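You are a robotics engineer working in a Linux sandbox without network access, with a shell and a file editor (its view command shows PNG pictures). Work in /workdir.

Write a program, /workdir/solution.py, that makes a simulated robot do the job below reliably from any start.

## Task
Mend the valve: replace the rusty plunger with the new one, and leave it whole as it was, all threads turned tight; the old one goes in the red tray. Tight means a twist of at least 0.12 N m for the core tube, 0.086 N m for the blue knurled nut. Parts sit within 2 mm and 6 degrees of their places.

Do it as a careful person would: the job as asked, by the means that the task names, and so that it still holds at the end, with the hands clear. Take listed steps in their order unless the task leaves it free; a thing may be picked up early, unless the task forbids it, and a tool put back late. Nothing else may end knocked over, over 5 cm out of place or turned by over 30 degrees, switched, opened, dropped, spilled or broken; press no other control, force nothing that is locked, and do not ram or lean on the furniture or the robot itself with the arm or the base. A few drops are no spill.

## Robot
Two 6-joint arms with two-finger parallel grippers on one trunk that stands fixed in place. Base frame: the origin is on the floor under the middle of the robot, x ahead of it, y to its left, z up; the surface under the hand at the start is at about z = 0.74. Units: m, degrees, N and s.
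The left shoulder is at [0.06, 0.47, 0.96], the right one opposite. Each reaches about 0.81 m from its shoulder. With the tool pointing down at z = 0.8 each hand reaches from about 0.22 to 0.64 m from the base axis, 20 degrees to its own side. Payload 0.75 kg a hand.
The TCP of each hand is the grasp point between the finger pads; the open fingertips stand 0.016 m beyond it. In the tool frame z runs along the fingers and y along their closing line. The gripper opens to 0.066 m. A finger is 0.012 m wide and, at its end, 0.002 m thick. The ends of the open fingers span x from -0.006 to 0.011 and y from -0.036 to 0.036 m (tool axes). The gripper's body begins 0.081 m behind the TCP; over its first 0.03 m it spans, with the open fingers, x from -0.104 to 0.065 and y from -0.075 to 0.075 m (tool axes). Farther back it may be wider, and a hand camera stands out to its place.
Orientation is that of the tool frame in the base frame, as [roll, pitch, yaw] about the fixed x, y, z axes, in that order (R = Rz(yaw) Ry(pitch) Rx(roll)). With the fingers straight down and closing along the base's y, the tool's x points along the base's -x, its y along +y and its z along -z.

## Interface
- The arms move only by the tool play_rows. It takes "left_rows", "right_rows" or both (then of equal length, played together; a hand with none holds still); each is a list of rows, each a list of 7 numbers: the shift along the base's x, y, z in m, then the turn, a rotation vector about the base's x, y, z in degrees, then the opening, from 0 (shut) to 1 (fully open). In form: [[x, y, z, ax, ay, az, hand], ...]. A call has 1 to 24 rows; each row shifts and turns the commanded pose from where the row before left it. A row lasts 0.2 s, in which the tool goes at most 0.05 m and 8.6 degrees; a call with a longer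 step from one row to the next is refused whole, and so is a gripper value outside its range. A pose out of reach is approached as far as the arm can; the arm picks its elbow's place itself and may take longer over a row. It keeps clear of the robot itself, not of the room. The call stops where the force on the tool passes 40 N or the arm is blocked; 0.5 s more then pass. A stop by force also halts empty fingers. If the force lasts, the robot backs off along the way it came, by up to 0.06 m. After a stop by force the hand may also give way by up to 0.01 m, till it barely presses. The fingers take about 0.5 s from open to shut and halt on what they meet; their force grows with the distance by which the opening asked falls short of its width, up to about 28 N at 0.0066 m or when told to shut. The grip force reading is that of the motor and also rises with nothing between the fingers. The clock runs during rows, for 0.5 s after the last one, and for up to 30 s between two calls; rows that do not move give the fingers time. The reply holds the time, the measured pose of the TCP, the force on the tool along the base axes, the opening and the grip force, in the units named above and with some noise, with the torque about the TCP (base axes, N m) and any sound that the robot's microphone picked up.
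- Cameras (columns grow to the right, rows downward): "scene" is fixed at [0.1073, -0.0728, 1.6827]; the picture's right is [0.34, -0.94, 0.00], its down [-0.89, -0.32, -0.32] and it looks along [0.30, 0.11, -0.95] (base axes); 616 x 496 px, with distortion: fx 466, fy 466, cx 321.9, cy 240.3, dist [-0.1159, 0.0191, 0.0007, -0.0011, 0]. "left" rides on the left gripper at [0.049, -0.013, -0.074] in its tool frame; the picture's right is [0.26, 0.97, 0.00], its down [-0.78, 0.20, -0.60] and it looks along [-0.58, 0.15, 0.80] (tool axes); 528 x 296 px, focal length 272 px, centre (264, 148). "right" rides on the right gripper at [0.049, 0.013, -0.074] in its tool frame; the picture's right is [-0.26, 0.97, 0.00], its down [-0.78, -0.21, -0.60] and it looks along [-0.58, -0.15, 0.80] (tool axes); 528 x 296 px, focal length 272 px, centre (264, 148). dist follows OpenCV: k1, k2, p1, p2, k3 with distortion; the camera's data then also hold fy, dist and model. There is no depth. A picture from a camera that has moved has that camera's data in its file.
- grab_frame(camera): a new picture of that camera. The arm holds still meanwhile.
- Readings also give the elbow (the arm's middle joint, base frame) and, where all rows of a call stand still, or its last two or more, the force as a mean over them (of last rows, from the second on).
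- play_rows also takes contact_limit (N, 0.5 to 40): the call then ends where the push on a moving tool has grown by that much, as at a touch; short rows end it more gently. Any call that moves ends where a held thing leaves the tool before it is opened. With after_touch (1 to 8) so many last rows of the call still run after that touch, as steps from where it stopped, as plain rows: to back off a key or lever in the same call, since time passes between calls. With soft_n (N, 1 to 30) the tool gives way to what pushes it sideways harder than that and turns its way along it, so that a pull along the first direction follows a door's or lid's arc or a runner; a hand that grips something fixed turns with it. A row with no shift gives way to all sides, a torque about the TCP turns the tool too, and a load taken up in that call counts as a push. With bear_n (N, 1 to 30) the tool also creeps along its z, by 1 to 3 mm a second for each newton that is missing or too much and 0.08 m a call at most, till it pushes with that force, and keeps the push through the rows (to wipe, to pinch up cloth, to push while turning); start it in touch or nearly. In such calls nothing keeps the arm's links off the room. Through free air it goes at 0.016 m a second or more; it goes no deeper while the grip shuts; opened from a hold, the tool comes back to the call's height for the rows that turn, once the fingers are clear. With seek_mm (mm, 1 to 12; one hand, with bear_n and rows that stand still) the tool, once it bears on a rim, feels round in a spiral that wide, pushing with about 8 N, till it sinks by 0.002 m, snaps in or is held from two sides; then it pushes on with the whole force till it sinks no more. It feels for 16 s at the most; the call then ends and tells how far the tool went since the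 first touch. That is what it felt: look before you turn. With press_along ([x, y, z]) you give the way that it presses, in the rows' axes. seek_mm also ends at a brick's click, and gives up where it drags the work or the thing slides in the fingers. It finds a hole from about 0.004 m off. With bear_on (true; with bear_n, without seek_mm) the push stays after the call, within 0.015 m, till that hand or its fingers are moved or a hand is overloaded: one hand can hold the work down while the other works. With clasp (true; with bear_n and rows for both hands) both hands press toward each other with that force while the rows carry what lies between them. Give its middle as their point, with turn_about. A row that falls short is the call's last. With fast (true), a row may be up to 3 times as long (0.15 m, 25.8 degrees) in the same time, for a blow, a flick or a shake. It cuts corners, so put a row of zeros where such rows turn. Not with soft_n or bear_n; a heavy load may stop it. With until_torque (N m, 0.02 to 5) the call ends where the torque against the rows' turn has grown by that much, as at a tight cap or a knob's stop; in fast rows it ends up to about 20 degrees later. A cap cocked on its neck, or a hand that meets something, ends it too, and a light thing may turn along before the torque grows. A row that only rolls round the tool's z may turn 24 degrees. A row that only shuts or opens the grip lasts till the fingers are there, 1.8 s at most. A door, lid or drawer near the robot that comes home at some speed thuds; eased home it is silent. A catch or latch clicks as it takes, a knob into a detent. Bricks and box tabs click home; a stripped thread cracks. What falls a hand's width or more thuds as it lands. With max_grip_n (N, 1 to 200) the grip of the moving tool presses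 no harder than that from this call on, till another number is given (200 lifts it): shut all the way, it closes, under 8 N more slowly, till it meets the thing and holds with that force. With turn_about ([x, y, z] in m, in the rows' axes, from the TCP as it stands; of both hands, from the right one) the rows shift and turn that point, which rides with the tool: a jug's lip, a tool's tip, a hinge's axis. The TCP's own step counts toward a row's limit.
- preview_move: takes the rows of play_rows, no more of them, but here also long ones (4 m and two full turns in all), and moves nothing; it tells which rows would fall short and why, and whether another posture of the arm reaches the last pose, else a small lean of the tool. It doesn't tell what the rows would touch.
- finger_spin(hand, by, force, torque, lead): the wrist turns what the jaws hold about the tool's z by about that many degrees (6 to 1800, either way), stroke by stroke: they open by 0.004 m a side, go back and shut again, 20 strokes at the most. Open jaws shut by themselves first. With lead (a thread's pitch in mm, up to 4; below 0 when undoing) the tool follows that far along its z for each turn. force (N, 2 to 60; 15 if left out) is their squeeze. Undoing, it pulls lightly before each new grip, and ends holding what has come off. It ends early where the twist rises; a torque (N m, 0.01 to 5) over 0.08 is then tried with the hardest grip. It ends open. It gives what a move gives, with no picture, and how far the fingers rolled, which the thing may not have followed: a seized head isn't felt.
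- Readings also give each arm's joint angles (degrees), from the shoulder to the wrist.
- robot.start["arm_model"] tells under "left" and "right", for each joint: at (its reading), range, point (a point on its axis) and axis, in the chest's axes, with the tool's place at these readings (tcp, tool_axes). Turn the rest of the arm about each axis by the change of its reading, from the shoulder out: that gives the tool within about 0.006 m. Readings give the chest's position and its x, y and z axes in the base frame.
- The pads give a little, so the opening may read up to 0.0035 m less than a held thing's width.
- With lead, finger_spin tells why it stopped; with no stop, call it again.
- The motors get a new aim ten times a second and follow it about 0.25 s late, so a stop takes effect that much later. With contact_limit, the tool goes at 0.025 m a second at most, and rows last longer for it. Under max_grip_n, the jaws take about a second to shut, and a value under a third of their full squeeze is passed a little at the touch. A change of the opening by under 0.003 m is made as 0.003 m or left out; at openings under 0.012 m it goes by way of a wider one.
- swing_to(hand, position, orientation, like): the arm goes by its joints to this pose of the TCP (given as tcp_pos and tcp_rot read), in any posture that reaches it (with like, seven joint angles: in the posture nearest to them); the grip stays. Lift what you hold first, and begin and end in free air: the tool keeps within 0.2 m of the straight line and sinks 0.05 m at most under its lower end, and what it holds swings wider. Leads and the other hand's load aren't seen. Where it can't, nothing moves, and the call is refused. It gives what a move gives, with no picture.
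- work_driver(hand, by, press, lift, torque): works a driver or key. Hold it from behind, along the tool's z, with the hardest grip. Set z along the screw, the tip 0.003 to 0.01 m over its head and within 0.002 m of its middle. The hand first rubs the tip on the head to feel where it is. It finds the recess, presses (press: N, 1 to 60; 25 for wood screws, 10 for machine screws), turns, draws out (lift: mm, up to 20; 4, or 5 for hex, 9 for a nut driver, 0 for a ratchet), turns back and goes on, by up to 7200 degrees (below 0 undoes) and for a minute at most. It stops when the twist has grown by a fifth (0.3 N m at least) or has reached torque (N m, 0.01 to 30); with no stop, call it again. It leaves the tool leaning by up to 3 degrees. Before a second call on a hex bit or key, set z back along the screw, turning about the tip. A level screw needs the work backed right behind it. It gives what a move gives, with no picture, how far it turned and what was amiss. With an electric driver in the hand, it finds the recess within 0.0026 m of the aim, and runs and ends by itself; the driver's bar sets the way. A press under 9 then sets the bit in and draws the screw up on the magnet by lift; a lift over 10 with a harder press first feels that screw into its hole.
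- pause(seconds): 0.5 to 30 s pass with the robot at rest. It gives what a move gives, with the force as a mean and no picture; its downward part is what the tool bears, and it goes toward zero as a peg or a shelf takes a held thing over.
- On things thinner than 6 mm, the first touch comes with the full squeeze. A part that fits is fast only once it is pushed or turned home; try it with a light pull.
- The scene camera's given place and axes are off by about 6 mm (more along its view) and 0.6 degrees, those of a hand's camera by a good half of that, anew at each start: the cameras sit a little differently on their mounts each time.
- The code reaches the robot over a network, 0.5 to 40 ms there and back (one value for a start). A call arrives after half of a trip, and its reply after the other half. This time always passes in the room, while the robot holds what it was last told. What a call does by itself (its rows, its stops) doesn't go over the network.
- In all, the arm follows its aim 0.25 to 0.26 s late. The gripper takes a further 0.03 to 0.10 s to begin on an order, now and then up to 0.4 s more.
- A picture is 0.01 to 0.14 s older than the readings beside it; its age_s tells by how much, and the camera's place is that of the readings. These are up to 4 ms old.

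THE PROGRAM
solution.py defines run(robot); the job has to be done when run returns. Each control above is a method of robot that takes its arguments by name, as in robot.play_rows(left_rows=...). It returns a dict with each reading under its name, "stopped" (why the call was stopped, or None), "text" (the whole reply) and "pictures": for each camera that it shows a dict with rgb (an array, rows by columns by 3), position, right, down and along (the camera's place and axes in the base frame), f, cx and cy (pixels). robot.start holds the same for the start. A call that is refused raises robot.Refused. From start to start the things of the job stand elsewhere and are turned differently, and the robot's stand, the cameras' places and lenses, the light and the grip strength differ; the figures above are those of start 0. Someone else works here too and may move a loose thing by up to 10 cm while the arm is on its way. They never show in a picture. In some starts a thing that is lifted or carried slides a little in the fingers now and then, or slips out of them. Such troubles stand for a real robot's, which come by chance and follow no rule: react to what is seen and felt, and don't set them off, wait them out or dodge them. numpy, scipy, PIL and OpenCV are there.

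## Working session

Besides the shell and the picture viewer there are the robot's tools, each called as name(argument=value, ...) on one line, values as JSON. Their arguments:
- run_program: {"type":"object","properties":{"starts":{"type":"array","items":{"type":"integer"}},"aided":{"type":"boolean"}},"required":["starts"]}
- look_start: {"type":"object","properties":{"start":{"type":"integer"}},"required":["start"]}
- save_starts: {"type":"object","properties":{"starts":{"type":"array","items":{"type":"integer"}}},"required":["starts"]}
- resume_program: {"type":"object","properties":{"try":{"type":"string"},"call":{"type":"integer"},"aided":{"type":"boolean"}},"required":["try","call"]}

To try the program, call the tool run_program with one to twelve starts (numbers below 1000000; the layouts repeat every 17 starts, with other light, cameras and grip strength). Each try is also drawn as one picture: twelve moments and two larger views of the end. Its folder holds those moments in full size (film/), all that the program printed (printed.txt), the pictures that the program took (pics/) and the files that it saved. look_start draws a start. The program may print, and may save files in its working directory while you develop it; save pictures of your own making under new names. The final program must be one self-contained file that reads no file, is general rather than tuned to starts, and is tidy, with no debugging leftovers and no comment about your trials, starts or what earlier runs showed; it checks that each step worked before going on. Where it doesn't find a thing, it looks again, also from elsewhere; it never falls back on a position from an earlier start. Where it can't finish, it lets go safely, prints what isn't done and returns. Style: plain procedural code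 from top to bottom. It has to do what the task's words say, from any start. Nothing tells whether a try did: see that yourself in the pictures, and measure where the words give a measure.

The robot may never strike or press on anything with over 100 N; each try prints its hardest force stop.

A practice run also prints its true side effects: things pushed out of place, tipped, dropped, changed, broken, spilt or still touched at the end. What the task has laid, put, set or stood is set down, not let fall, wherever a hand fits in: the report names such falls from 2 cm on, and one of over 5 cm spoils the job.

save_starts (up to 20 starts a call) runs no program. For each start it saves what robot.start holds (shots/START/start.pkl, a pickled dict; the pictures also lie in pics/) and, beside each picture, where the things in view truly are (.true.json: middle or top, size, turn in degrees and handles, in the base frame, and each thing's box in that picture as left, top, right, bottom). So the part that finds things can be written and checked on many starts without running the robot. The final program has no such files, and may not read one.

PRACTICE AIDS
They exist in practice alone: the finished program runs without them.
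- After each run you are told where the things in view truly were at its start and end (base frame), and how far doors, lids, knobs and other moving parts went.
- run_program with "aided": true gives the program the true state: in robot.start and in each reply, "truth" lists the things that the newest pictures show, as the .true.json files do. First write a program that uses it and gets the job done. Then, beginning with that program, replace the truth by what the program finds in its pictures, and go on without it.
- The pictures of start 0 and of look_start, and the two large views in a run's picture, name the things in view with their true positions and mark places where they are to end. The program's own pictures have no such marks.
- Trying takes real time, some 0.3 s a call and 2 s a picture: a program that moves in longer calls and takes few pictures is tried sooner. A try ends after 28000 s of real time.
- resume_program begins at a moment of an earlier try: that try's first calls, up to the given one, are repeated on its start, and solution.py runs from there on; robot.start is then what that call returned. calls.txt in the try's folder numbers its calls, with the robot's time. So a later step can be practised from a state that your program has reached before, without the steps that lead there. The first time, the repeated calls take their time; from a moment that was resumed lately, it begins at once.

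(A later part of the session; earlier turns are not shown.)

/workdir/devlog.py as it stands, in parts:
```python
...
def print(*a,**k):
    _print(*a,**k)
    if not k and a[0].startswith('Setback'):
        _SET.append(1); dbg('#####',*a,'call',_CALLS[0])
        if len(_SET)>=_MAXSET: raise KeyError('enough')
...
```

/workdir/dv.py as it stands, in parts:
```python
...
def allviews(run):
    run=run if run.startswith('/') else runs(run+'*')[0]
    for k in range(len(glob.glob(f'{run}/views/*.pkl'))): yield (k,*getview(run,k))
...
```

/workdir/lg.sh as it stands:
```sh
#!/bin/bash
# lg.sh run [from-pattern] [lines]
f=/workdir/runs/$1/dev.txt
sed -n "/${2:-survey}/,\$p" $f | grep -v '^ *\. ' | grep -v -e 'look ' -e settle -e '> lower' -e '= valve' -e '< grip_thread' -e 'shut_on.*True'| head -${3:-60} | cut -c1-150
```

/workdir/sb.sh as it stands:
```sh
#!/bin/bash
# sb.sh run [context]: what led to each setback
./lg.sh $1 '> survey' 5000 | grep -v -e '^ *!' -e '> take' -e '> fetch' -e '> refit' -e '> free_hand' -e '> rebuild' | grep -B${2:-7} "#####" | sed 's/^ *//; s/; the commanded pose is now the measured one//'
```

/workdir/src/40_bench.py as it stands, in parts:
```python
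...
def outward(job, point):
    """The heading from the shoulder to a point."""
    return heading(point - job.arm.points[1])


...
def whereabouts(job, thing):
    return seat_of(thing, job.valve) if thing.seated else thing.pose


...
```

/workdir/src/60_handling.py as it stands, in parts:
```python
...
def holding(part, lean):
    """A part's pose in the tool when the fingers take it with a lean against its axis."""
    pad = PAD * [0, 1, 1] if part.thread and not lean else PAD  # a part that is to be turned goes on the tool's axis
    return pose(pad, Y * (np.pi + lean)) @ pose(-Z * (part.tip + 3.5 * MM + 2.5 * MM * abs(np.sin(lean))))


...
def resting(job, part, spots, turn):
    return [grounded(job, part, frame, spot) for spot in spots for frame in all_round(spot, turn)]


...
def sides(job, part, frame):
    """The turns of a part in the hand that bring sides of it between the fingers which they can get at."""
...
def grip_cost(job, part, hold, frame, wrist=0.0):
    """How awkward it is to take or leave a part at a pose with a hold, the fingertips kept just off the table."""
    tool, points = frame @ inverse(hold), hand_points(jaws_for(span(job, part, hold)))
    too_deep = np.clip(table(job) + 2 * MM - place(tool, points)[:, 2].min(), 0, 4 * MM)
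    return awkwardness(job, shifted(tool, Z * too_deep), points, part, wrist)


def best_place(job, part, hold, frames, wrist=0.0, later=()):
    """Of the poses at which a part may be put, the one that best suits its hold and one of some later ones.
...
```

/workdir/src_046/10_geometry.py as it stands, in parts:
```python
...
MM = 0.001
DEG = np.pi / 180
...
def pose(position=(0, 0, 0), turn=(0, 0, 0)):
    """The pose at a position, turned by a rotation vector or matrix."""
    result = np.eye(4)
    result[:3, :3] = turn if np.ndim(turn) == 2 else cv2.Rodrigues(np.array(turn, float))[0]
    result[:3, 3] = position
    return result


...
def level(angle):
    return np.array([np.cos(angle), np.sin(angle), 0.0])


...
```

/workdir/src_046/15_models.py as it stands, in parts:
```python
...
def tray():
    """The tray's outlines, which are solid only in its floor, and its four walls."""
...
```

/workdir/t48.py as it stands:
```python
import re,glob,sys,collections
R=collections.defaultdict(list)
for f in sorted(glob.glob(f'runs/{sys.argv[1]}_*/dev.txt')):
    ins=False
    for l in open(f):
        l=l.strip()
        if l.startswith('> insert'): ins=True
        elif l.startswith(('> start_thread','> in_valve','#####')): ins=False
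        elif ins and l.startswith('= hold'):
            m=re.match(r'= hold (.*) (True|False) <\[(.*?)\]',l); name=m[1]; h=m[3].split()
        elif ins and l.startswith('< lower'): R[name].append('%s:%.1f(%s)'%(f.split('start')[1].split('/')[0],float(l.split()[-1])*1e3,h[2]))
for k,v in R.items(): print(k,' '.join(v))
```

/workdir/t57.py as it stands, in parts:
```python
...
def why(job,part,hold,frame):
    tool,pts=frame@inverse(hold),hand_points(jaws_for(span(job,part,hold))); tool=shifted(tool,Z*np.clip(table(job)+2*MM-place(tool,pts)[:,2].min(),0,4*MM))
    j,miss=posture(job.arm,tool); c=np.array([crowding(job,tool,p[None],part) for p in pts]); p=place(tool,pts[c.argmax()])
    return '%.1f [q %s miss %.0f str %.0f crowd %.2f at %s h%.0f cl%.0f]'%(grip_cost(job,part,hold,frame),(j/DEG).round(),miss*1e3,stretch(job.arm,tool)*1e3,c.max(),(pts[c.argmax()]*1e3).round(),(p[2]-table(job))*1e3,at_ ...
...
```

run_program(starts=[68,69,71,73,75,76,77,78,79,80,82,84])

```text
start 68: the program ran to its end; ended at 1395 s after 1089 calls; force stops 0; side effects: none; picture: runs/048_start68/film.png
truly, at the start (base frame, m): new plunger middle [0.305, -0.085, 0.763], turned 8.0 degrees; black coil middle [0.425, 0.101, 0.834], turned -90.0 degrees; core tube middle [0.425, 0.105, 0.83], turned -90.0 degrees; blue knurled nut middle [0.425, 0.105, 0.86], turned -90.0 degrees; reject tray top [0.524, 0.091, 0.744], turned 9.0 degrees; plunger holder middle [0.395, -0.085, 0.75], turned -90.0 degrees; red tray middle [0.524, 0.091, 0.752], turned 9.0 degrees; red lead middle [0.333, -0.361, 0.745]; blue lead middle [0.363, -0.373, 0.746]; valve leaflet middle [0.727, 0.028, 0.873], turned -96.0 degrees; blue plug middle [0.386, -0.423, 0.747], turned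 -90.0 degrees
truly, at the end (base frame, m): black coil middle [0.425, 0.102, 0.834], turned -89.0 degrees; core tube middle [0.425, 0.105, 0.83], turned -45.0 degrees; blue knurled nut middle [0.425, 0.105, 0.86], turned -61.0 degrees; rusty plunger middle [0.525, 0.091, 0.767], turned -81.0 degrees; reject tray top [0.524, 0.091, 0.744], turned 9.0 degrees; red tray middle [0.524, 0.091, 0.752], turned 9.0 degrees; plunger holder middle [0.395, -0.085, 0.75], turned -90.0 degrees; red lead middle [0.333, -0.361, 0.745]; blue lead middle [0.363, -0.373, 0.746]; blue plug middle [0.386, -0.423, 0.747], turned -90.0 degrees; red plug middle [0.386, -0.469, 0.747], turned -90.0 degrees; valve leaflet middle [0.727, 0.028, 0.873], turned -96.0 degrees
The valve is mended.

start 69: the program ran to its end; ended at 1261 s after 969 calls; force stops 0; side effects: none; picture: runs/048_start69/film.png
truly, at the start (base frame, m): new plunger middle [0.475, 0.166, 0.763], turned -125.0 degrees; black coil middle [0.375, 0.151, 0.834], turned -90.0 degrees; core tube middle [0.375, 0.155, 0.83], turned -90.0 degrees; blue knurled nut middle [0.375, 0.155, 0.86], turned -90.0 degrees; reject tray top [0.449, 0.016, 0.744], turned -129.0 degrees; plunger holder middle [0.345, -0.035, 0.75], turned -90.0 degrees; red tray middle [0.449, 0.016, 0.752], turned -129.0 degrees; red lead middle [0.283, -0.311, 0.745]; blue lead middle [0.313, -0.323, 0.746]
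truly, at the end (base frame, m): black coil middle [0.375, 0.152, 0.834], turned -87.0 degrees; core tube middle [0.375, 0.155, 0.83], turned 34.0 degrees; blue knurled nut middle [0.375, 0.155, 0.86], turned -29.0 degrees; rusty plunger middle [0.449, 0.016, 0.767], turned -90.0 degrees; reject tray top [0.449, 0.016, 0.744], turned -129.0 degrees; red tray middle [0.449, 0.016, 0.752], turned -129.0 degrees; blue lead middle [0.313, -0.323, 0.746]; blue plug middle [0.336, -0.373, 0.747], turned -90.0 degrees; red lead middle [0.283, -0.311, 0.745]; plunger holder middle [0.345, -0.035, 0.75], turned -90.0 degrees; red plug middle [0.336, -0.419, 0.747], turned -90.0 degrees; valve leaflet middle [0.673, 0.138, 0.873], turned -94.0 degrees
The valve is mended.

start 71: the program ran to its end; ended at 1297 s after 998 calls; force stops 0; side effects: none; picture: runs/048_start71/film.png
truly, at the start (base frame, m): new plunger middle [0.307, 0.199, 0.763], turned 118.0 degrees; black coil middle [0.375, 0.201, 0.834], turned -90.0 degrees; core tube middle [0.375, 0.205, 0.83], turned -90.0 degrees; blue knurled nut middle [0.375, 0.205, 0.86], turned -90.0 degrees; reject tray top [0.446, 0.058, 0.744], turned 113.0 degrees; plunger holder middle [0.345, 0.015, 0.75], turned -90.0 degrees; red tray middle [0.446, 0.058, 0.752], turned 113.0 degrees; red lead middle [0.283, -0.261, 0.745]; blue lead middle [0.313, -0.273, 0.746]; blue plug middle [0.336, -0.323, 0.747], turned -90.0 degrees
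truly, at the end (base frame, m): black coil middle [0.375, 0.201, 0.834], turned -89.0 degrees; core tube middle [0.375, 0.205, 0.83], turned 9.0 degrees; blue knurled nut middle [0.375, 0.205, 0.86], turned -54.0 degrees; rusty plunger middle [0.445, 0.059, 0.767], turned -89.0 degrees; reject tray top [0.446, 0.058, 0.744], turned 113.0 degrees; red tray middle [0.446, 0.058, 0.752], turned 113.0 degrees; blue plug middle [0.336, -0.323, 0.747], turned -90.0 degrees; red plug middle [0.336, -0.369, 0.747], turned -90.0 degrees; plunger holder middle [0.345, 0.015, 0.75], turned -90.0 degrees; blue lead middle [0.313, -0.273, 0.746]; red lead middle [0.283, -0.261, 0.745]; valve leaflet middle [0.678, 0.197, 0.873], turned -99.0 degrees
Setback: the coil is not where it was
The valve is mended.

start 73: the program ran to its end; ended at 1367 s after 1076 calls; force stops 0; side effects: none; picture: runs/048_start73/film.png
truly, at the start (base frame, m): new plunger middle [0.349, 0.132, 0.771], turned 75.0 degrees; black coil middle [0.37, 0.16, 0.834], turned -45.0 degrees; core tube middle [0.368, 0.163, 0.83], turned -45.0 degrees; blue knurled nut middle [0.368, 0.163, 0.86], turned -45.0 degrees; reject tray top [0.53, 0.074, 0.744], turned 128.0 degrees; plunger holder middle [0.481, 0.007, 0.75], turned -45.0 degrees; red tray middle [0.53, 0.074, 0.752], turned 128.0 degrees; valve leaflet middle [0.558, 0.387, 0.873], turned -31.0 degrees; red lead middle [0.632, -0.232, 0.745]; blue lead middle [0.662, -0.219, 0.746]
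truly, at the end (base frame, m): black coil middle [0.37, 0.16, 0.834], turned -44.0 degrees; core tube middle [0.368, 0.163, 0.83], turned 90.0 degrees; blue knurled nut middle [0.368, 0.163, 0.86], turned -62.0 degrees; rusty plunger middle [0.53, 0.074, 0.767], turned -45.0 degrees; reject tray top [0.53, 0.074, 0.744], turned 128.0 degrees; red tray middle [0.53, 0.074, 0.752], turned 128.0 degrees; plunger holder middle [0.481, 0.007, 0.75], turned -45.0 degrees; valve leaflet middle [0.558, 0.387, 0.873], turned -31.0 degrees
The valve is mended.

start 75: the program ran to its end; ended at 1373 s after 1062 calls; force stops 0; side effects: none; picture: runs/048_start75/film.png
truly, at the start (base frame, m): new plunger middle [0.237, -0.053, 0.763], turned 177.0 degrees; black coil middle [0.375, 0.051, 0.834], turned -90.0 degrees; core tube middle [0.375, 0.055, 0.83], turned -90.0 degrees; blue knurled nut middle [0.375, 0.055, 0.86], turned -90.0 degrees; reject tray top [0.459, -0.047, 0.744], turned 59.0 degrees; plunger holder middle [0.345, -0.135, 0.75], turned -90.0 degrees; red tray middle [0.459, -0.047, 0.752], turned 59.0 degrees
truly, at the end (base frame, m): black coil middle [0.375, 0.052, 0.834], turned -89.0 degrees; core tube middle [0.375, 0.055, 0.83], turned 15.0 degrees; blue knurled nut middle [0.375, 0.055, 0.86], turned -56.0 degrees; rusty plunger middle [0.459, -0.049, 0.767], turned -90.0 degrees; reject tray top [0.459, -0.047, 0.744], turned 59.0 degrees; red tray middle [0.459, -0.047, 0.752], turned 59.0 degrees; plunger holder middle [0.345, -0.135, 0.75], turned -90.0 degrees; red lead middle [0.283, -0.411, 0.745]; blue lead middle [0.313, -0.423, 0.746]; blue plug middle [0.336, -0.473, 0.747], turned -90.0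 degrees; red plug middle [0.336, -0.519, 0.747], turned -90.0 degrees; valve leaflet middle [0.697, -0.052, 0.873], turned -92.0 degrees
The valve is mended.

start 76: the program ran to its end; ended at 1277 s after 1002 calls; force stops 0; side effects: none; picture: runs/048_start76/film.png
truly, at the start (base frame, m): new plunger middle [0.434, 0.077, 0.763], turned 122.0 degrees; black coil middle [0.375, 0.151, 0.834], turned -90.0 degrees; core tube middle [0.375, 0.155, 0.83], turned -90.0 degrees; blue knurled nut middle [0.375, 0.155, 0.86], turned -90.0 degrees; reject tray top [0.465, -0.035, 0.744], turned -90.0 degrees; plunger holder middle [0.345, -0.035, 0.75], turned -90.0 degrees; red tray middle [0.465, -0.035, 0.752], turned -90.0 degrees; red lead middle [0.283, -0.311, 0.745]; blue lead middle [0.313, -0.323, 0.746]; valve leaflet middle [0.707, 0.204, 0.873], turned -89.0 degrees; blue plug middle [0.336, -0.373, 0.747], turned -90.0 degrees
truly, at the end (base frame, m): black coil middle [0.375, 0.151, 0.834], turned -89.0 degrees; core tube middle [0.375, 0.155, 0.83], turned 29.0 degrees; blue knurled nut middle [0.375, 0.155, 0.86], turned -48.0 degrees; rusty plunger middle [0.465, -0.035, 0.767], turned -124.0 degrees; reject tray top [0.465, -0.035, 0.744], turned -90.0 degrees; blue lead middle [0.313, -0.323, 0.746]; red lead middle [0.283, -0.311, 0.745]; blue plug middle [0.336, -0.373, 0.747], turned -90.0 degrees; plunger holder middle [0.345, -0.035, 0.75], turned -90.0 degrees; red plug middle [0.336, -0.419, 0.747], turned -90.0 degrees; red tray middle [0.465, -0.035, 0.752], turned -90.0 degrees; valve leaflet middle [0.707, 0.204, 0.873], turned -89.0 degrees
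The valve is mended.

start 77: the program ran to its end; ended at 1995 s after 1422 calls; force stops 0; side effects: none; picture: runs/048_start77/film.png
truly, at the start (base frame, m): new plunger middle [0.358, 0.055, 0.763], turned -42.0 degrees; black coil middle [0.425, 0.001, 0.834], turned -90.0 degrees; core tube middle [0.425, 0.005, 0.83], turned -90.0 degrees; blue knurled nut middle [0.425, 0.005, 0.86], turned -90.0 degrees; reject tray top [0.508, -0.123, 0.744], turned 121.0 degrees; plunger holder middle [0.395, -0.185, 0.75], turned -90.0 degrees; red tray middle [0.508, -0.123, 0.752], turned 121.0 degrees; red lead middle [0.333, -0.461, 0.745]; blue lead middle [0.363, -0.473, 0.746]
truly, at the end (base frame, m): black coil middle [0.425, 0.001, 0.834], turned -89.0 degrees; core tube middle [0.425, 0.005, 0.83], turned -102.0 degrees; blue knurled nut middle [0.425, 0.005, 0.86], turned -121.0 degrees; rusty plunger middle [0.511, -0.124, 0.767], turned 9.0 degrees; reject tray top [0.508, -0.123, 0.744], turned 121.0 degrees; red tray middle [0.508, -0.123, 0.752], turned 121.0 degrees; plunger holder middle [0.395, -0.185, 0.75], turned -90.0 degrees; red lead middle [0.333, -0.461, 0.745]; blue lead middle [0.363, -0.473, 0.746]; valve leaflet middle [0.739, -0.074, 0.873], turned -83.0 degrees; blue plug middle [0.386, -0.523, 0.747], turned -90.0 degrees; red plug middle [0.386, -0.569, 0.747], turned -90.0 degrees
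Setback: the rusty plunger met something on its way down
The valve is mended.

start 78: the program ran to its end; ended at 1291 s after 987 calls; force stops 0; side effects: none; picture: runs/048_start78/film.png
truly, at the start (base frame, m): new plunger middle [0.277, 0.113, 0.763], turned 133.0 degrees; black coil middle [0.425, 0.151, 0.834], turned -90.0 degrees; core tube middle [0.425, 0.155, 0.83], turned -90.0 degrees; blue knurled nut middle [0.425, 0.155, 0.86], turned -90.0 degrees; reject tray top [0.504, 0.019, 0.744], turned -129.0 degrees; plunger holder middle [0.395, -0.035, 0.75], turned -90.0 degrees; red tray middle [0.504, 0.019, 0.752], turned -129.0 degrees; red lead middle [0.333, -0.311, 0.745]; blue lead middle [0.363, -0.323, 0.746]; valve leaflet middle [0.739, 0.078, 0.873], turned -87.0 degrees; blue plug middle [0.386, -0.373, 0.747], turned -90.0 degrees
truly, at the end (base frame, m): black coil middle [0.425, 0.151, 0.834], turned -89.0 degrees; core tube middle [0.425, 0.155, 0.83], turned 34.0 degrees; blue knurled nut middle [0.425, 0.155, 0.86], turned -56.0 degrees; rusty plunger middle [0.503, 0.02, 0.767], turned -86.0 degrees; reject tray top [0.504, 0.019, 0.744], turned -129.0 degrees; red tray middle [0.504, 0.019, 0.752], turned -129.0 degrees; plunger holder middle [0.395, -0.035, 0.75], turned -90.0 degrees; red lead middle [0.333, -0.311, 0.745]; blue lead middle [0.363, -0.323, 0.746]; blue plug middle [0.386, -0.373, 0.747], turned -90.0 degrees; red plug middle [0.386, -0.419, 0.747], turned -90.0 degrees; valve leaflet middle [0.739, 0.078, 0.873], turned -87.0 degrees
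The valve is mended.

start 79: the program ran to its end; ended at 1312 s after 1021 calls; force stops 0; side effects: none; picture: runs/048_start79/film.png
truly, at the start (base frame, m): new plunger middle [0.456, 0.086, 0.763], turned -62.0 degrees; black coil middle [0.375, 0.051, 0.834], turned -90.0 degrees; core tube middle [0.375, 0.055, 0.83], turned -90.0 degrees; blue knurled nut middle [0.375, 0.055, 0.86], turned -90.0 degrees; reject tray top [0.449, -0.067, 0.744], turned 91.0 degrees; plunger holder middle [0.345, -0.135, 0.75], turned -90.0 degrees; red tray middle [0.449, -0.067, 0.752], turned 91.0 degrees; red lead middle [0.283, -0.411, 0.745]; blue lead middle [0.313, -0.423, 0.746]; valve leaflet middle [0.678, -0.028, 0.873], turned -88.0 degrees; blue plug middle [0.336, -0.473, 0.747], turned -90.0 degrees
truly, at the end (base frame, m): black coil middle [0.375, 0.052, 0.834], turned -89.0 degrees; core tube middle [0.375, 0.055, 0.83], turned 16.0 degrees; blue knurled nut middle [0.375, 0.055, 0.86], turned -51.0 degrees; rusty plunger middle [0.449, -0.068, 0.767], turned -47.0 degrees; reject tray top [0.449, -0.067, 0.744], turned 91.0 degrees; red tray middle [0.449, -0.067, 0.752], turned 91.0 degrees; plunger holder middle [0.345, -0.135, 0.75], turned -90.0 degrees; red lead middle [0.283, -0.411, 0.745]; blue lead middle [0.313, -0.423, 0.746]; blue plug middle [0.336, -0.473, 0.747], turned -90.0 degrees; red plug middle [0.336, -0.519, 0.747], turned -90.0 degrees; valve leaflet middle [0.678, -0.028, 0.873], turned -88.0 degrees
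The valve is mended.

start 80: the program ran to its end; ended at 1411 s after 1056 calls; force stops 0; side effects: none; picture: runs/048_start80/film.png
truly, at the start (base frame, m): new plunger middle [0.358, 0.293, 0.747], turned -89.0 degrees; black coil middle [0.425, 0.251, 0.834], turned -90.0 degrees; core tube middle [0.425, 0.255, 0.83], turned -90.0 degrees; blue knurled nut middle [0.425, 0.255, 0.86], turned -90.0 degrees; reject tray top [0.491, 0.087, 0.744], turned 96.0 degrees; blue lead middle [0.363, -0.223, 0.746]; red lead middle [0.333, -0.211, 0.745]; wiring chart middle [0.734, -0.345, 0.873], turned -90.0 degrees
truly, at the end (base frame, m): black coil middle [0.425, 0.252, 0.834], turned -89.0 degrees; core tube middle [0.425, 0.255, 0.83], turned 27.0 degrees; blue knurled nut middle [0.425, 0.255, 0.86], turned -64.0 degrees; rusty plunger middle [0.492, 0.09, 0.767], turned -29.0 degrees; reject tray top [0.491, 0.087, 0.744], turned 96.0 degrees; plunger holder middle [0.395, 0.065, 0.75], turned -90.0 degrees; red tray middle [0.491, 0.087, 0.752], turned 96.0 degrees; red plug middle [0.386, -0.319, 0.747], turned -90.0 degrees; blue plug middle [0.386, -0.273, 0.747], turned -90.0 degrees; valve leaflet middle [0.69, 0.208, 0.873], turned -102.0 degrees; blue lead middle [0.363, -0.223, 0.746]; red lead middle [0.333, -0.211, 0.745]
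The valve is mended.

start 82: the program ran to its end; ended at 1344 s after 1042 calls; force stops 0; side effects: none; picture: runs/048_start82/film.png
truly, at the start (base frame, m): new plunger middle [0.465, 0.023, 0.763], turned -151.0 degrees; black coil middle [0.375, 0.151, 0.834], turned -90.0 degrees; core tube middle [0.375, 0.155, 0.83], turned -90.0 degrees; blue knurled nut middle [0.375, 0.155, 0.86], turned -90.0 degrees; reject tray top [0.381, -0.124, 0.744], turned -176.0 degrees; plunger holder middle [0.345, -0.035, 0.75], turned -90.0 degrees; red tray middle [0.381, -0.124, 0.752], turned -176.0 degrees; valve leaflet middle [0.611, 0.123, 0.873], turned -96.0 degrees; red lead middle [0.283, -0.311, 0.745]; blue lead middle [0.313, -0.323, 0.746]
truly, at the end (base frame, m): black coil middle [0.375, 0.151, 0.834], turned -89.0 degrees; core tube middle [0.375, 0.155, 0.83], turned 29.0 degrees; blue knurled nut middle [0.375, 0.155, 0.86], turned -35.0 degrees; rusty plunger middle [0.384, -0.126, 0.767], turned -150.0 degrees; reject tray top [0.381, -0.124, 0.744], turned -176.0 degrees; valve leaflet middle [0.611, 0.123, 0.873], turned -96.0 degrees; plunger holder middle [0.345, -0.035, 0.75], turned -90.0 degrees; blue lead middle [0.313, -0.323, 0.746]; red lead middle [0.283, -0.311, 0.745]; blue plug middle [0.336, -0.373, 0.747], turned -90.0 degrees; red plug middle [0.336, -0.419, 0.747], turned -90.0 degrees; red tray middle [0.381, -0.124, 0.752], turned -176.0 degrees
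The valve is mended.

start 84: the program ran to its end; ended at 1352 s after 1030 calls; force stops 0; side effects: none; picture: runs/048_start84/film.png
truly, at the start (base frame, m): new plunger middle [0.397, 0.223, 0.747], turned -45.0 degrees; black coil middle [0.37, 0.16, 0.834], turned -45.0 degrees; core tube middle [0.368, 0.163, 0.83], turned -45.0 degrees; blue knurled nut middle [0.368, 0.163, 0.86], turned -45.0 degrees; reject tray top [0.51, 0.122, 0.744], turned -93.0 degrees; valve leaflet middle [0.591, 0.382, 0.873], turned -42.0 degrees; plunger holder middle [0.481, 0.007, 0.75], turned -45.0 degrees; red tray middle [0.51, 0.122, 0.752], turned -93.0 degrees
truly, at the end (base frame, m): black coil middle [0.37, 0.16, 0.834], turned -44.0 degrees; core tube middle [0.368, 0.163, 0.83], turned 89.0 degrees; blue knurled nut middle [0.368, 0.163, 0.86], turned -6.0 degrees; rusty plunger middle [0.511, 0.121, 0.767], turned -42.0 degrees; reject tray top [0.51, 0.122, 0.744], turned -94.0 degrees; red tray middle [0.51, 0.122, 0.752], turned -94.0 degrees; plunger holder middle [0.481, 0.007, 0.75], turned -45.0 degrees; valve leaflet middle [0.591, 0.382, 0.873], turned -42.0 degrees
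The valve is mended.
```

```bash
cd /workdir; ./sb.sh 048_start71 8; echo ------; ./lg.sh 048_start77 '> discard' 60; python t48.py 048
```

```text
< stroke_in 0.04058
> in_valve core tube call 703
= match fit 0.60 m0.00 n136 <[389.1 208.1 793.4] z[  0   0 100] y-52>
< in_valve True
= best_hold coil 0 -> (0.3177, <[ 3.6  0.  25. ] z[   0    0 -100] y180>)
> grasp coil <[ 3.6  0.  25. ] z[   0    0 -100] y180> call 710
= convincing fit 0.50 m0.39 n117 <[283.4 121.1 738. ] z[  0   1 100] y-61> -> True
= convincing fit 0.05 m-0.00 n168 <[278.4 121.4 737.8] z[  0   1 100] y-64> -> False
##### Setback: the coil is not where it was call 717
------
> discard  call 493
  = best_hold rusty plunger -> (14.26, <[26.1  0.  31.4] z[-77   0 -64] y90>)
  > take rusty plunger <[26.1  0.  31.4] z[-77   0 -64] y90> call 493
    > grasp rusty plunger <[26.1  0.  31.4] z[-77   0 -64] y90> call 493
      < lower -0.000583
    < grasp <[25.6  0.2 31.5] z[-76   0 -65] y90>
    > draw_up <[404.9  -6.1 820.1] z[ 76  -2 -65] y179> 0.02 call 508
  = hold rusty plunger True <[25.3 -0.4 30.8] z[-76   0 -65] y90> chg [-0.3 -0.4 -0.7  0.  -0.1 -0. ]
  = convincing fit 0.60 m0.53 n114 <[ 491.8 -135.   737.5] z[  0  -1 100] y120> -> True
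  > put_down <[ 491.8 -135.   742.3] z[  0   0 100] y45> call 523
    < lower 0.03578
  ! put_down the rusty plunger met something on its way down
! discard the rusty plunger met something on its way down
##### Setback: the rusty plunger met something on its way down call 596
> free_hand  call 596
  > park  call 598
      = hold rusty plunger True <[25.6 -0.5 30.3] z[-76   0 -66] y90> chg [ 0.3 -0.1 -0.5  0.  -0.1  0. ]
    = is_clear <[447.1 194.2 738.3] z[  0   0 100] y90> -> True
    > put_down <[447.1 194.2 738.3] z[  0   0 100] y90> call 602
      < lower 0.007967
      = convincing fit 0.71 m0.55 n62 <[447.5 193.6 739. ] z[  0  -1 100] y89> -> True
> discard  call 627
  = best_hold rusty plunger -> (17.64, <[26.1  0.  31.4] z[-77   0 -64] y110>)
  > shift rusty plunger call 627
    = best_hold rusty plunger -> (0.02595, <[ 3.6  0.  40. ] z[   0    0 -100] y60>)
    > take rusty plunger <[ 3.6  0.  40. ] z[   0    0 -100] y60> call 627
      > grasp rusty plunger <[ 3.6  0.  40. ] z[   0    0 -100] y60> call 627
        = convincing fit 0.76 m0.61 n88 <[448.9 194.3 739.2] z[  0  -1 100] y91> -> True
        = convincing fit 0.78 m0.66 n112 <[448.9 194.4 739.6] z[  0  -1 100] y88> -> True
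        < lower -0.0001925
      < grasp <[ 3.9  0.4 38.4] z[   0    0 -100] y60>
    > park  call 653
        = hold rusty plunger True <[ 3.6 -0.4 38.4] z[   1    0 -100] y60> chg [-0.3 -0.4  0.  -0.2 -0.7 -0. ]
      = is_clear <[277.1  -5.8 738.3] z[  0   0 100] y75> -> True
      > put_down <[277.1  -5.8 738.3] z[  0   0 100] y75> call 657
        < lower 0.008092
        = convincing fit 0.75 m0.63 n109 <[278.5  -5.3 738.7] z[  0   0 100] y84> -> True
    > examine rusty plunger call 675
      = leads rusty plunger -> fit 0.81 m0.64 n220 <[278.9  -5.4 738.3] z[  0   0 100] y-7>
      = convincing fit 0.81 m0.64 n220 <[278.9  -5.4 738.3] z[  0   0 100] y-7> -> True
    < examine True
  = best_hold rusty plunger -> (17.66, <[26.1  0.  31.4] z[-77   0 -64] y42>)
  > take rusty plunger <[26.1  0.  31.4] z[-77   0 -64] y42> call 686
    > grasp rusty plunger <[26.1  0.  31.4] z[-77   0 -64] y42> call 686
      = convincing fit 0.82 m0.60 n68 <[279.1  -5.7 738.4] z[  0   0 100] y-7> -> True
      = convincing fit 0.76 m0.44 n61 <[281.2  -3.6 738.9] z[  0   0 100] y-5> -> True
      < lower -0.0001446
    < grasp <[27.2  0.4 32.3] z[-77   0 -64] y42>
  = hold rusty plunger True <[26.7 -0.6 31.1] z[-76   0 -64] y42> chg [-0.5 -0.6 -1.2 -0.1 -0.5  0. ]
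  = convincing fit 0.60 m0.50 n129 <[ 491.5 -134.6  737.9] z[  0  -1 100] y120> -> True
  > put_down <[ 491.5 -134.6  742.3] z[  0   0 100] y105> call 711
    < lower 0.008806
    = convincing fit 0.64 m0.37 n88 <[ 493.7 -135.6  743. ] z[  1  -1 100] y95> -> True
> rebuild  call 789
  > refit new plunger call 789
    > fetch new plunger 0 call 789
      = best_hold new plunger 0 -> (0.8518, <[ 6.5  0.  40.1] z[-10   0 -99] y120>)
      > take new plunger <[ 6.5  0.  40.1] z[-10   0 -99] y120> call 789
        > grasp new plunger <[ 6.5  0.  40.1] z[-10   0 -99] y120> call 789
          = convincing fit 0.63 m0.29 n87 <[346.3  45.8 738.3] z[  0   0 100] y3> -> True
new plunger 68:2.6(37.7) 69:1.7(37.) 71:3.5(36.5) 73:1.7(35.8) 75:0.4(38.4) 76:1.5(38.9) 77:-0.0(40.8) 78:0.5(39.) 79:1.5(36.6) 80:2.1(40.2) 82:1.7(36.4) 84:1.1(37.)
spring 68:1.0(17.8) 69:0.3(19.9) 71:0.0(20.) 73:0.0(20.2) 75:0.2(20.7) 76:0.4(19.7) 77:-0.5(19.5) 78:0.3(18.9) 79:0.4(18.6) 80:0.2(19.9) 82:0.0(20.9) 84:0.2(20.3)
core tube 68:5.5(41.4) 69:5.2(42.1) 71:4.7(41.) 73:4.9(41.4) 75:5.1(43.1) 76:5.6(42.3) 77:5.1(42.9) 78:5.2(42.5) 79:5.0(43.1) 80:4.8(40.3) 82:5.4(43.3) 84:5.5(40.2)
coil 68:1.2(24.8) 69:1.2(25.3) 71:1.2(25.3) 73:1.0(22.7) 75:1.3(23.7) 76:1.5(23.8) 77:1.6(24.5) 78:1.3(25.) 79:1.2(25.1) 80:0.9(24.1) 82:38.3(23.) 82:1.0(24.6) 84:1.3(24.6)
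nut 68:9.8(18.6) 69:9.5(18.9) 71:9.5(17.5) 73:9.8(16.9) 75:9.8(18.1) 76:9.9(18.) 77:9.2(18.7) 78:9.4(18.9) 79:9.7(19.2) 80:9.4(18.3) 82:9.3(18.8) 84:9.8(18.3)
```

View /workdir/runs/048_start77/film.png

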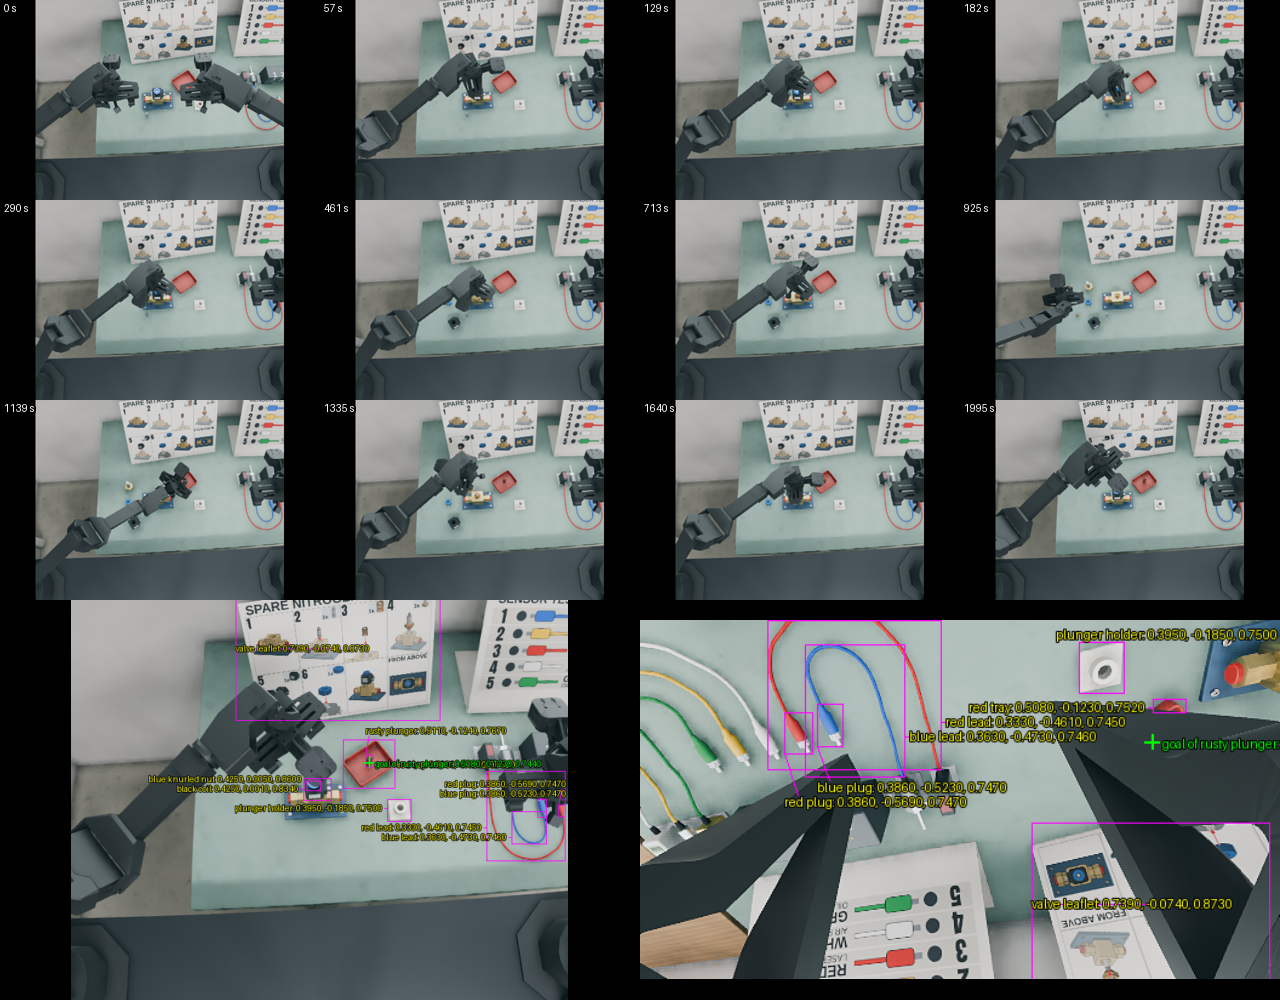

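```bash
cd /workdir && sed -n '/> put_down <\[ 491.8/,/#####/p' runs/048_start77/dev.txt | cut -c1-170 | head -24; echo ...; sed -n '/> put_down <\[ 491.5/,/convincing/p' runs/048_start77/dev.txt | cut -c1-170 | awk 'NR%3==1' | head -30; ./lg.sh 048_start82 '> refit coil' 25
```

```text
  > put_down <[ 491.8 -135.   742.3] z[  0   0 100] y45> call 523
    .  821.3 [435.5 -71.6 855.9] tilt [ 12.4 -17.3] q6 2 F [2.8, -3.9, -2.8] Tz -0.01 op 0.0124 32.8  
    .  823.9 [ 487.7 -128.2  862.5] tilt [ 30.4 -30.2] q6 23 F [-6.0, 7.9, 0.3] Tz 0.01 op 0.0124 32.9  
    .  825.0 [ 485.4 -126.7  798.7] tilt [ 30.4 -29.8] q6 28 F [-4.8, 9.0, 2.6] Tz 0.01 op 0.0124 32.6  
    > lower <[ 487.3 -130.   774.6] z[ 53 -53 -65] y135> call 526
      .  826.1 [ 484.1 -126.5  786. ] tilt [ 30.6 -30.6] q6 30 F [0.6, -1.4, 1.2] Tz 0.01 op 0.0124 33.0  
      .  827.2 [ 486.2 -129.3  788.4] tilt [ 31.2 -31.4] q6 32 F [-1.5, 0.8, 1.9] Tz 0.02 op 0.0124 33.7  
      .  828.4 [ 486.6 -128.7  785.3] tilt [ 31.2 -31.1] q6 32 F [-5.3, 8.9, 2.0] Tz 0.01 op 0.0124 33.1  
      .  829.5 [ 487.2 -129.6  786.7] tilt [ 31.4 -31.1] q6 32 F [-1.0, 4.4, 1.7] Tz 0.02 op 0.0124 32.4  
      .  830.6 [ 487.4 -129.1  785.9] tilt [ 31.3 -30.9] q6 31 F [-2.1, 4.6, 2.2] Tz 0.02 op 0.0124 32.6  
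      .  831.8 [ 487.6 -131.3  787.5] tilt [ 31.2 -31.3] q6 30 F [-3.8, 6.8, 2.1] Tz -0.01 op 0.0124 32.8  
      .  832.9 [ 487.9 -131.8  786.9] tilt [ 31.  -31.1] q6 30 F [-4.8, 8.9, 2.0] Tz -0.05 op 0.0124 32.9  
      .  834.0 [ 487.6 -130.6  786. ] tilt [ 31.  -30.8] q6 30 F [-3.4, 5.9, 1.7] Tz -0.07 op 0.0124 32.9  
      .  835.2 [ 489.2 -130.9  787.9] tilt [ 31.3 -30.7] q6 30 F [-4.7, 7.9, 2.6] Tz -0.06 op 0.0124 32.5  
      .  836.4 [ 487.9 -131.5  788. ] tilt [ 30.9 -30.9] q6 29 F [-3.9, 7.4, 0.4] Tz -0.03 op 0.0124 32.6  
      .  837.5 [ 489.1 -132.6  791.1] tilt [ 31.1 -31. ] q6 29 F [-5.4, 9.0, 2.0] Tz -0.04 op 0.0124 32.6  
      .  838.7 [ 489.3 -132.8  791.6] tilt [ 31. -31.] q6 28 F [2.8, -4.6, -0.1] Tz 0.06 op 0.0124 32.7  
      .  839.8 [ 489.2 -132.8  792.9] tilt [ 30.9 -30.7] q6 28 F [-4.3, 7.8, 1.5] Tz -0.03 op 0.0124 33.1  
      .  841.0 [ 489.4 -131.9  792.3] tilt [ 30.9 -30.6] q6 28 F [0.0, 1.1, 0.1] Tz -0.08 op 0.0124 32.7  
      .  842.1 [ 489.5 -132.7  792.9] tilt [ 31.  -30.7] q6 28 F [2.4, -5.4, -2.1] Tz 0.0 op 0.0124 33.1  
      .  843.2 [ 489.4 -132.5  792.7] tilt [ 30.9 -30.7] q6 28 F [1.5, -1.6, -2.2] Tz -0.02 op 0.0124 32.9  
      .  844.4 [ 490.  -132.9  795. ] tilt [ 31.  -30.7] q6 28 F [2.2, -4.7, -3.0] Tz 0.02 op 0.0124 32.6  
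      .  845.7 [ 489.8 -132.4  794.4] tilt [ 30.9 -30.6] q6 28 F [0.7, -1.9, -1.7] Tz -0.06 op 0.0124 33.0  
      .  846.9 [ 489.1 -132.3  795.4] tilt [ 30.6 -30.5] q6 27 F [-0.5, -1.0, -1.9] Tz 0.01 op 0.0124 32.6  
...
  > put_down <[ 491.5 -134.6  742.3] z[  0   0 100] y105> call 711
    .  1103.1 [ 486.6 -128.9  810.5] tilt [ 31. -31.] q6 29 F [-3.0, 5.9, 2.6] Tz 0.07 op 0.0127 33.5  
      .  1105.4 [ 486.9 -129.   796.1] tilt [ 31.1 -30.9] q6 30 F [-4.0, 8.2, 3.4] Tz -0.03 op 0.0127 32.5  
      .  1108.8 [ 488.6 -130.2  791.2] tilt [ 31.6 -31.2] q6 32 F [-1.8, 3.0, 1.0] Tz 0.0 op 0.0127 33.1  
      .  1112.2 [ 487.1 -129.4  786.6] tilt [ 31.1 -30.8] q6 30 F [-4.3, 7.1, 3.0] Tz -0.06 op 0.0127 33.0  
      .  1115.5 [ 488.3 -130.5  784.7] tilt [ 31.2 -30.9] q6 30 F [-1.5, 1.4, 2.0] Tz -0.02 op 0.0127 33.2  
      .  1119.0 [ 488.1 -130.4  784.4] tilt [ 31.  -30.9] q6 30 F [0.8, -1.3, 3.3] Tz 0.03 op 0.0127 32.9  
      .  1122.4 [ 488.5 -130.1  784.3] tilt [ 31.  -30.9] q6 29 F [3.2, -6.5, 2.1] Tz -0.02 op 0.0127 33.4  
      .  1125.8 [ 488.1 -129.7  784.7] tilt [ 30.5 -31. ] q6 28 F [0.0, 2.1, 3.1] Tz -0.05 op 0.0127 33.1  
      .  1129.2 [ 487.1 -130.8  784.4] tilt [ 30.5 -31. ] q6 28 F [-0.7, 1.4, 1.8] Tz -0.01 op 0.0127 33.1  
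      .  1132.6 [ 487.7 -130.8  784.3] tilt [ 30.9 -30.8] q6 29 F [4.5, -6.8, 1.3] Tz 0.03 op 0.0127 32.4  
      .  1136.0 [ 487.8 -130.5  784.5] tilt [ 30.9 -30.8] q6 29 F [1.9, -3.4, -0.8] Tz -0.08 op 0.0127 33.1  
      .  1139.5 [ 488.5 -130.4  786.1] tilt [ 30.7 -30.8] q6 28 F [3.0, -6.3, -2.0] Tz 0.02 op 0.0127 33.4  
      .  1142.9 [ 488.  -129.9  785. ] tilt [ 30.7 -30.8] q6 29 F [2.8, -5.3, -3.4] Tz 0.0 op 0.0127 32.9  
      .  1146.3 [ 488.4 -130.2  786. ] tilt [ 30.6 -30.9] q6 28 F [-1.2, 2.7, -0.7] Tz 0.06 op 0.0127 32.8  
      .  1149.7 [ 487.6 -130.2  787.6] tilt [ 30.3 -30.4] q6 27 F [-3.2, 6.4, 0.7] Tz -0.03 op 0.0127 32.9  
      .  1153.1 [ 487.9 -130.8  786.1] tilt [ 30.6 -30.9] q6 28 F [3.0, -4.8, -1.4] Tz 0.05 op 0.0127 33.1  
      .  1156.5 [ 486.8 -130.9  784.7] tilt [ 30.4 -31.1] q6 27 F [2.0, -5.4, -2.1] Tz -0.04 op 0.0127 33.0  
      .  1159.9 [ 487.7 -131.6  788.5] tilt [ 30.8 -30.8] q6 28 F [-3.5, 7.3, 1.1] Tz -0.06 op 0.0127 32.8  
      .  1163.3 [ 488.  -129.7  784.6] tilt [ 31.1 -30.7] q6 29 F [4.0, -8.1, -2.5] Tz -0.02 op 0.0127 33.0  
      .  1166.7 [ 487.9 -130.1  785.1] tilt [ 30.8 -30.8] q6 29 F [-1.9, 1.6, 1.4] Tz 0.01 op 0.0127 33.2  
      .  1170.1 [ 486.8 -130.7  784.6] tilt [ 30.5 -30.8] q6 28 F [-4.5, 8.3, 2.5] Tz -0.02 op 0.0127 32.6  
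      .  1173.5 [ 487.6 -129.5  784.9] tilt [ 30.6 -30.4] q6 28 F [-3.4, 7.4, 1.1] Tz -0.05 op 0.0127 33.0  
      .  1177.0 [ 487.9 -129.8  784.8] tilt [ 30.7 -30.8] q6 28 F [-3.1, 6.0, 1.6] Tz 0.0 op 0.0127 33.0  
      .  1180.5 [ 487.3 -129.7  784.9] tilt [ 30.5 -30.5] q6 28 F [-4.9, 8.6, 1.5] Tz -0.08 op 0.0127 33.2  
    < lower 0.008806
    .  1186.3 [ 487.  -126.9  793.3] tilt [ 30.4 -29.8] q6 28 F [5.9, -9.6, -4.2] Tz 0.01 op 0.0245 0.1  
    = convincing fit 0.64 m0.37 n88 <[ 493.7 -135.6  743. ] z[  1  -1 100] y95> -> True
  > refit coil call 749
    > fetch coil 0 call 749
      = best_hold coil 0 -> (0.3291, <[ 3.6  0.  25. ] z[   0    0 -100] y180>)
      > take coil <[ 3.6  0.  25. ] z[   0    0 -100] y180> call 749
        > grasp coil <[ 3.6  0.  25. ] z[   0    0 -100] y180> call 749
          = convincing fit 0.76 m0.72 n79 <[280.9  74.7 745.4] z[ -1   0 100] y-45> -> True
          = convincing fit 0.54 m0.41 n183 <[279.8  73.3 745.2] z[ -1   0 100] y-45> -> True
          < lower -3.288e-05
        < grasp <[ 3.8  0.5 25.1] z[  -1    0 -100] y180>
    > insert  call 769
      = hold coil True <[ 5.2  0.3 23.3] z[  -2    0 -100] y180> chg [ 1.4  0.3 -1.8  0.2  0.4 -0. ]
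      = hold coil True <[ 5.4  0.1 23. ] z[  -2    0 -100] y180> chg [ 0.2 -0.3 -0.3  0.1 -0.1 -0. ]
      < lower 0.03829
      > draw_up <[380.2 160.8 878.5] z[   0   -1 -100] y90> 0.01571 call 787
      = hold coil True <[ 4.6  1.1 24.6] z[  -2    1 -100] y-180> chg [-0.8  1.   1.6  0.2  0.3  0. ]
      < lower 0.0009606
    > in_valve coil call 835
      = match fit 0.72 m0.00 n211 <[379.3 165.4 819.1] z[  0   0 100] y-89>
    < in_valve True
  > true_up_coil  call 842
    > in_valve coil call 842
      = match fit 0.71 m0.00 n211 <[379.4 166.  818.8] z[  0   0 100] y-89>
    < in_valve True
  > refit nut call 845
    > fetch nut 2.793 call 845
```

```bash
cd /workdir && ./lg.sh 048_start71 '#####' 16; cat > t64.py <<'EOF'
from t57 import *
for k,job,v in allviews('048_start77'):
    if 'discard' in v.stack: break
part=job.old; fr=whereabouts(job,part); c=job.tray.pose[:3,3]
for back in (0,10,15,20,25):
  spot=c-level(outward(job,c))*back*MM
  goals=resting(job,part,[spot],fr[:3,:3])
  for lean in (38,45,50):
    hs=[holding(part,lean*DEG)@s for s in sides(job,part,fr)]
    h=min(hs,key=lambda h:grip_cost(job,part,h,fr)); g=best_place(job,part,h,goals)[1]
    print(back,lean,why(job,part,h,g))
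print(np.degrees(job.arm.limits).T)
EOF
python t64.py
```

```text
##### Setback: the coil is not where it was call 717
> free_hand  call 717
> rebuild  call 718
  > refit new plunger call 718
  > refit spring call 718
  > refit core tube call 718
  > refit coil call 718
    > hunt coil call 718
      > recognise coil call 731
        = leads coil -> fit 0.56 m0.41 n460 <[275.8 175.2 737.9] z[  0   0 100] y-60> | fit 0.11 m0.03 n89 <[174.6 314.9 777.2] z[   0    0 -100] y94>
        > examine coil call 731
          = leads coil -> fit 0.58 m0.42 n503 <[276.5 175.4 738.5] z[  0   0 100] y-59> | fit 0.22 m0.02 n129 <[409.8  87.4 761.6] z[93 36  0] y-69> |
          = convincing fit 0.58 m0.42 n503 <[276.5 175.4 738.5] z[  0   0 100] y-59> -> True
        < examine True
      < recognise True
    < hunt True
0 38 30.7 [q [56. 70. 17. -8. 47. 13.] miss 103 str 618 crowd 0.18 at [ 65. -12. -72.] h62 cl-156]
0 45 18.4 [q [ 53.  70.  30.  11.  33. -15.] miss 40 str 599 crowd 0.79 at [ 65. -24. -72.] h50 cl-164]
0 50 11.4 [q [ 57.  70.  39. -21.  23.  26.] miss 0 str 588 crowd 0.98 at [ 65.   0. -72.] h41 cl-159]
10 38 23.2 [q [56. 70. 22. -9. 46. 14.] miss 74 str 608 crowd 0.29 at [ 65.   0. -92.] h78 cl-179]
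10 45 8.3 [q [ 57.  69.  38. -15.  29.  21.] miss 0 str 589 crowd 0.79 at [ 65. -12. -72.] h50 cl-167]
10 50 11.2 [q [ 61.  70.  36. -42.  34.  57.] miss 20 str 592 crowd 0.60 at [ 65.   0. -72.] h41 cl-161]
15 38 17.3 [q [56. 70. 25. -9. 44. 14.] miss 50 str 603 crowd 0.29 at [ 65.   0. -92.] h78 cl-183]
15 45 7.4 [q [ 57.  67.  42. -16.  28.  22.] miss 0 str 584 crowd 0.79 at [ 65. -12. -72.] h50 cl-174]
15 50 6.1 [q [ 61.  70.  40. -44.  33.  59.] miss 0 str 587 crowd 0.59 at [ 65.   0. -72.] h41 cl-165]
20 38 11.2 [q [56. 70. 30. -9. 42. 15.] miss 20 str 598 crowd 0.46 at [ 65.   0. -82.] h70 cl-183]
20 45 7.2 [q [ 57.  66.  45. -17.  26.  23.] miss 0 str 579 crowd 0.81 at [ 65.   0. -92.] h64 cl-190]
20 50 6.1 [q [ 61.  68.  43. -46.  32.  62.] miss 0 str 582 crowd 0.66 at [ 65.   0. -72.] h41 cl-172]
25 38 7.3 [q [ 56.  69.  35. -10.  39.  16.] miss 0 str 593 crowd 0.64 at [ 65.   0. -82.] h70 cl-186]
25 45 4.1 [q [ 60.  68.  39. -35.  37.  51.] miss 0 str 588 crowd 0.35 at [ 52.   0. -72.] h58 cl-169]
25 50 5.2 [q [ 61.  66.  46. -48.  30.  64.] miss 0 str 577 crowd 0.62 at [ 28.  51. -73.] h70 cl-176]
[[-175. -104.    2. -175. -105. -175.]
 [ 175.   70.  178.  175.  126.  175.]]
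```

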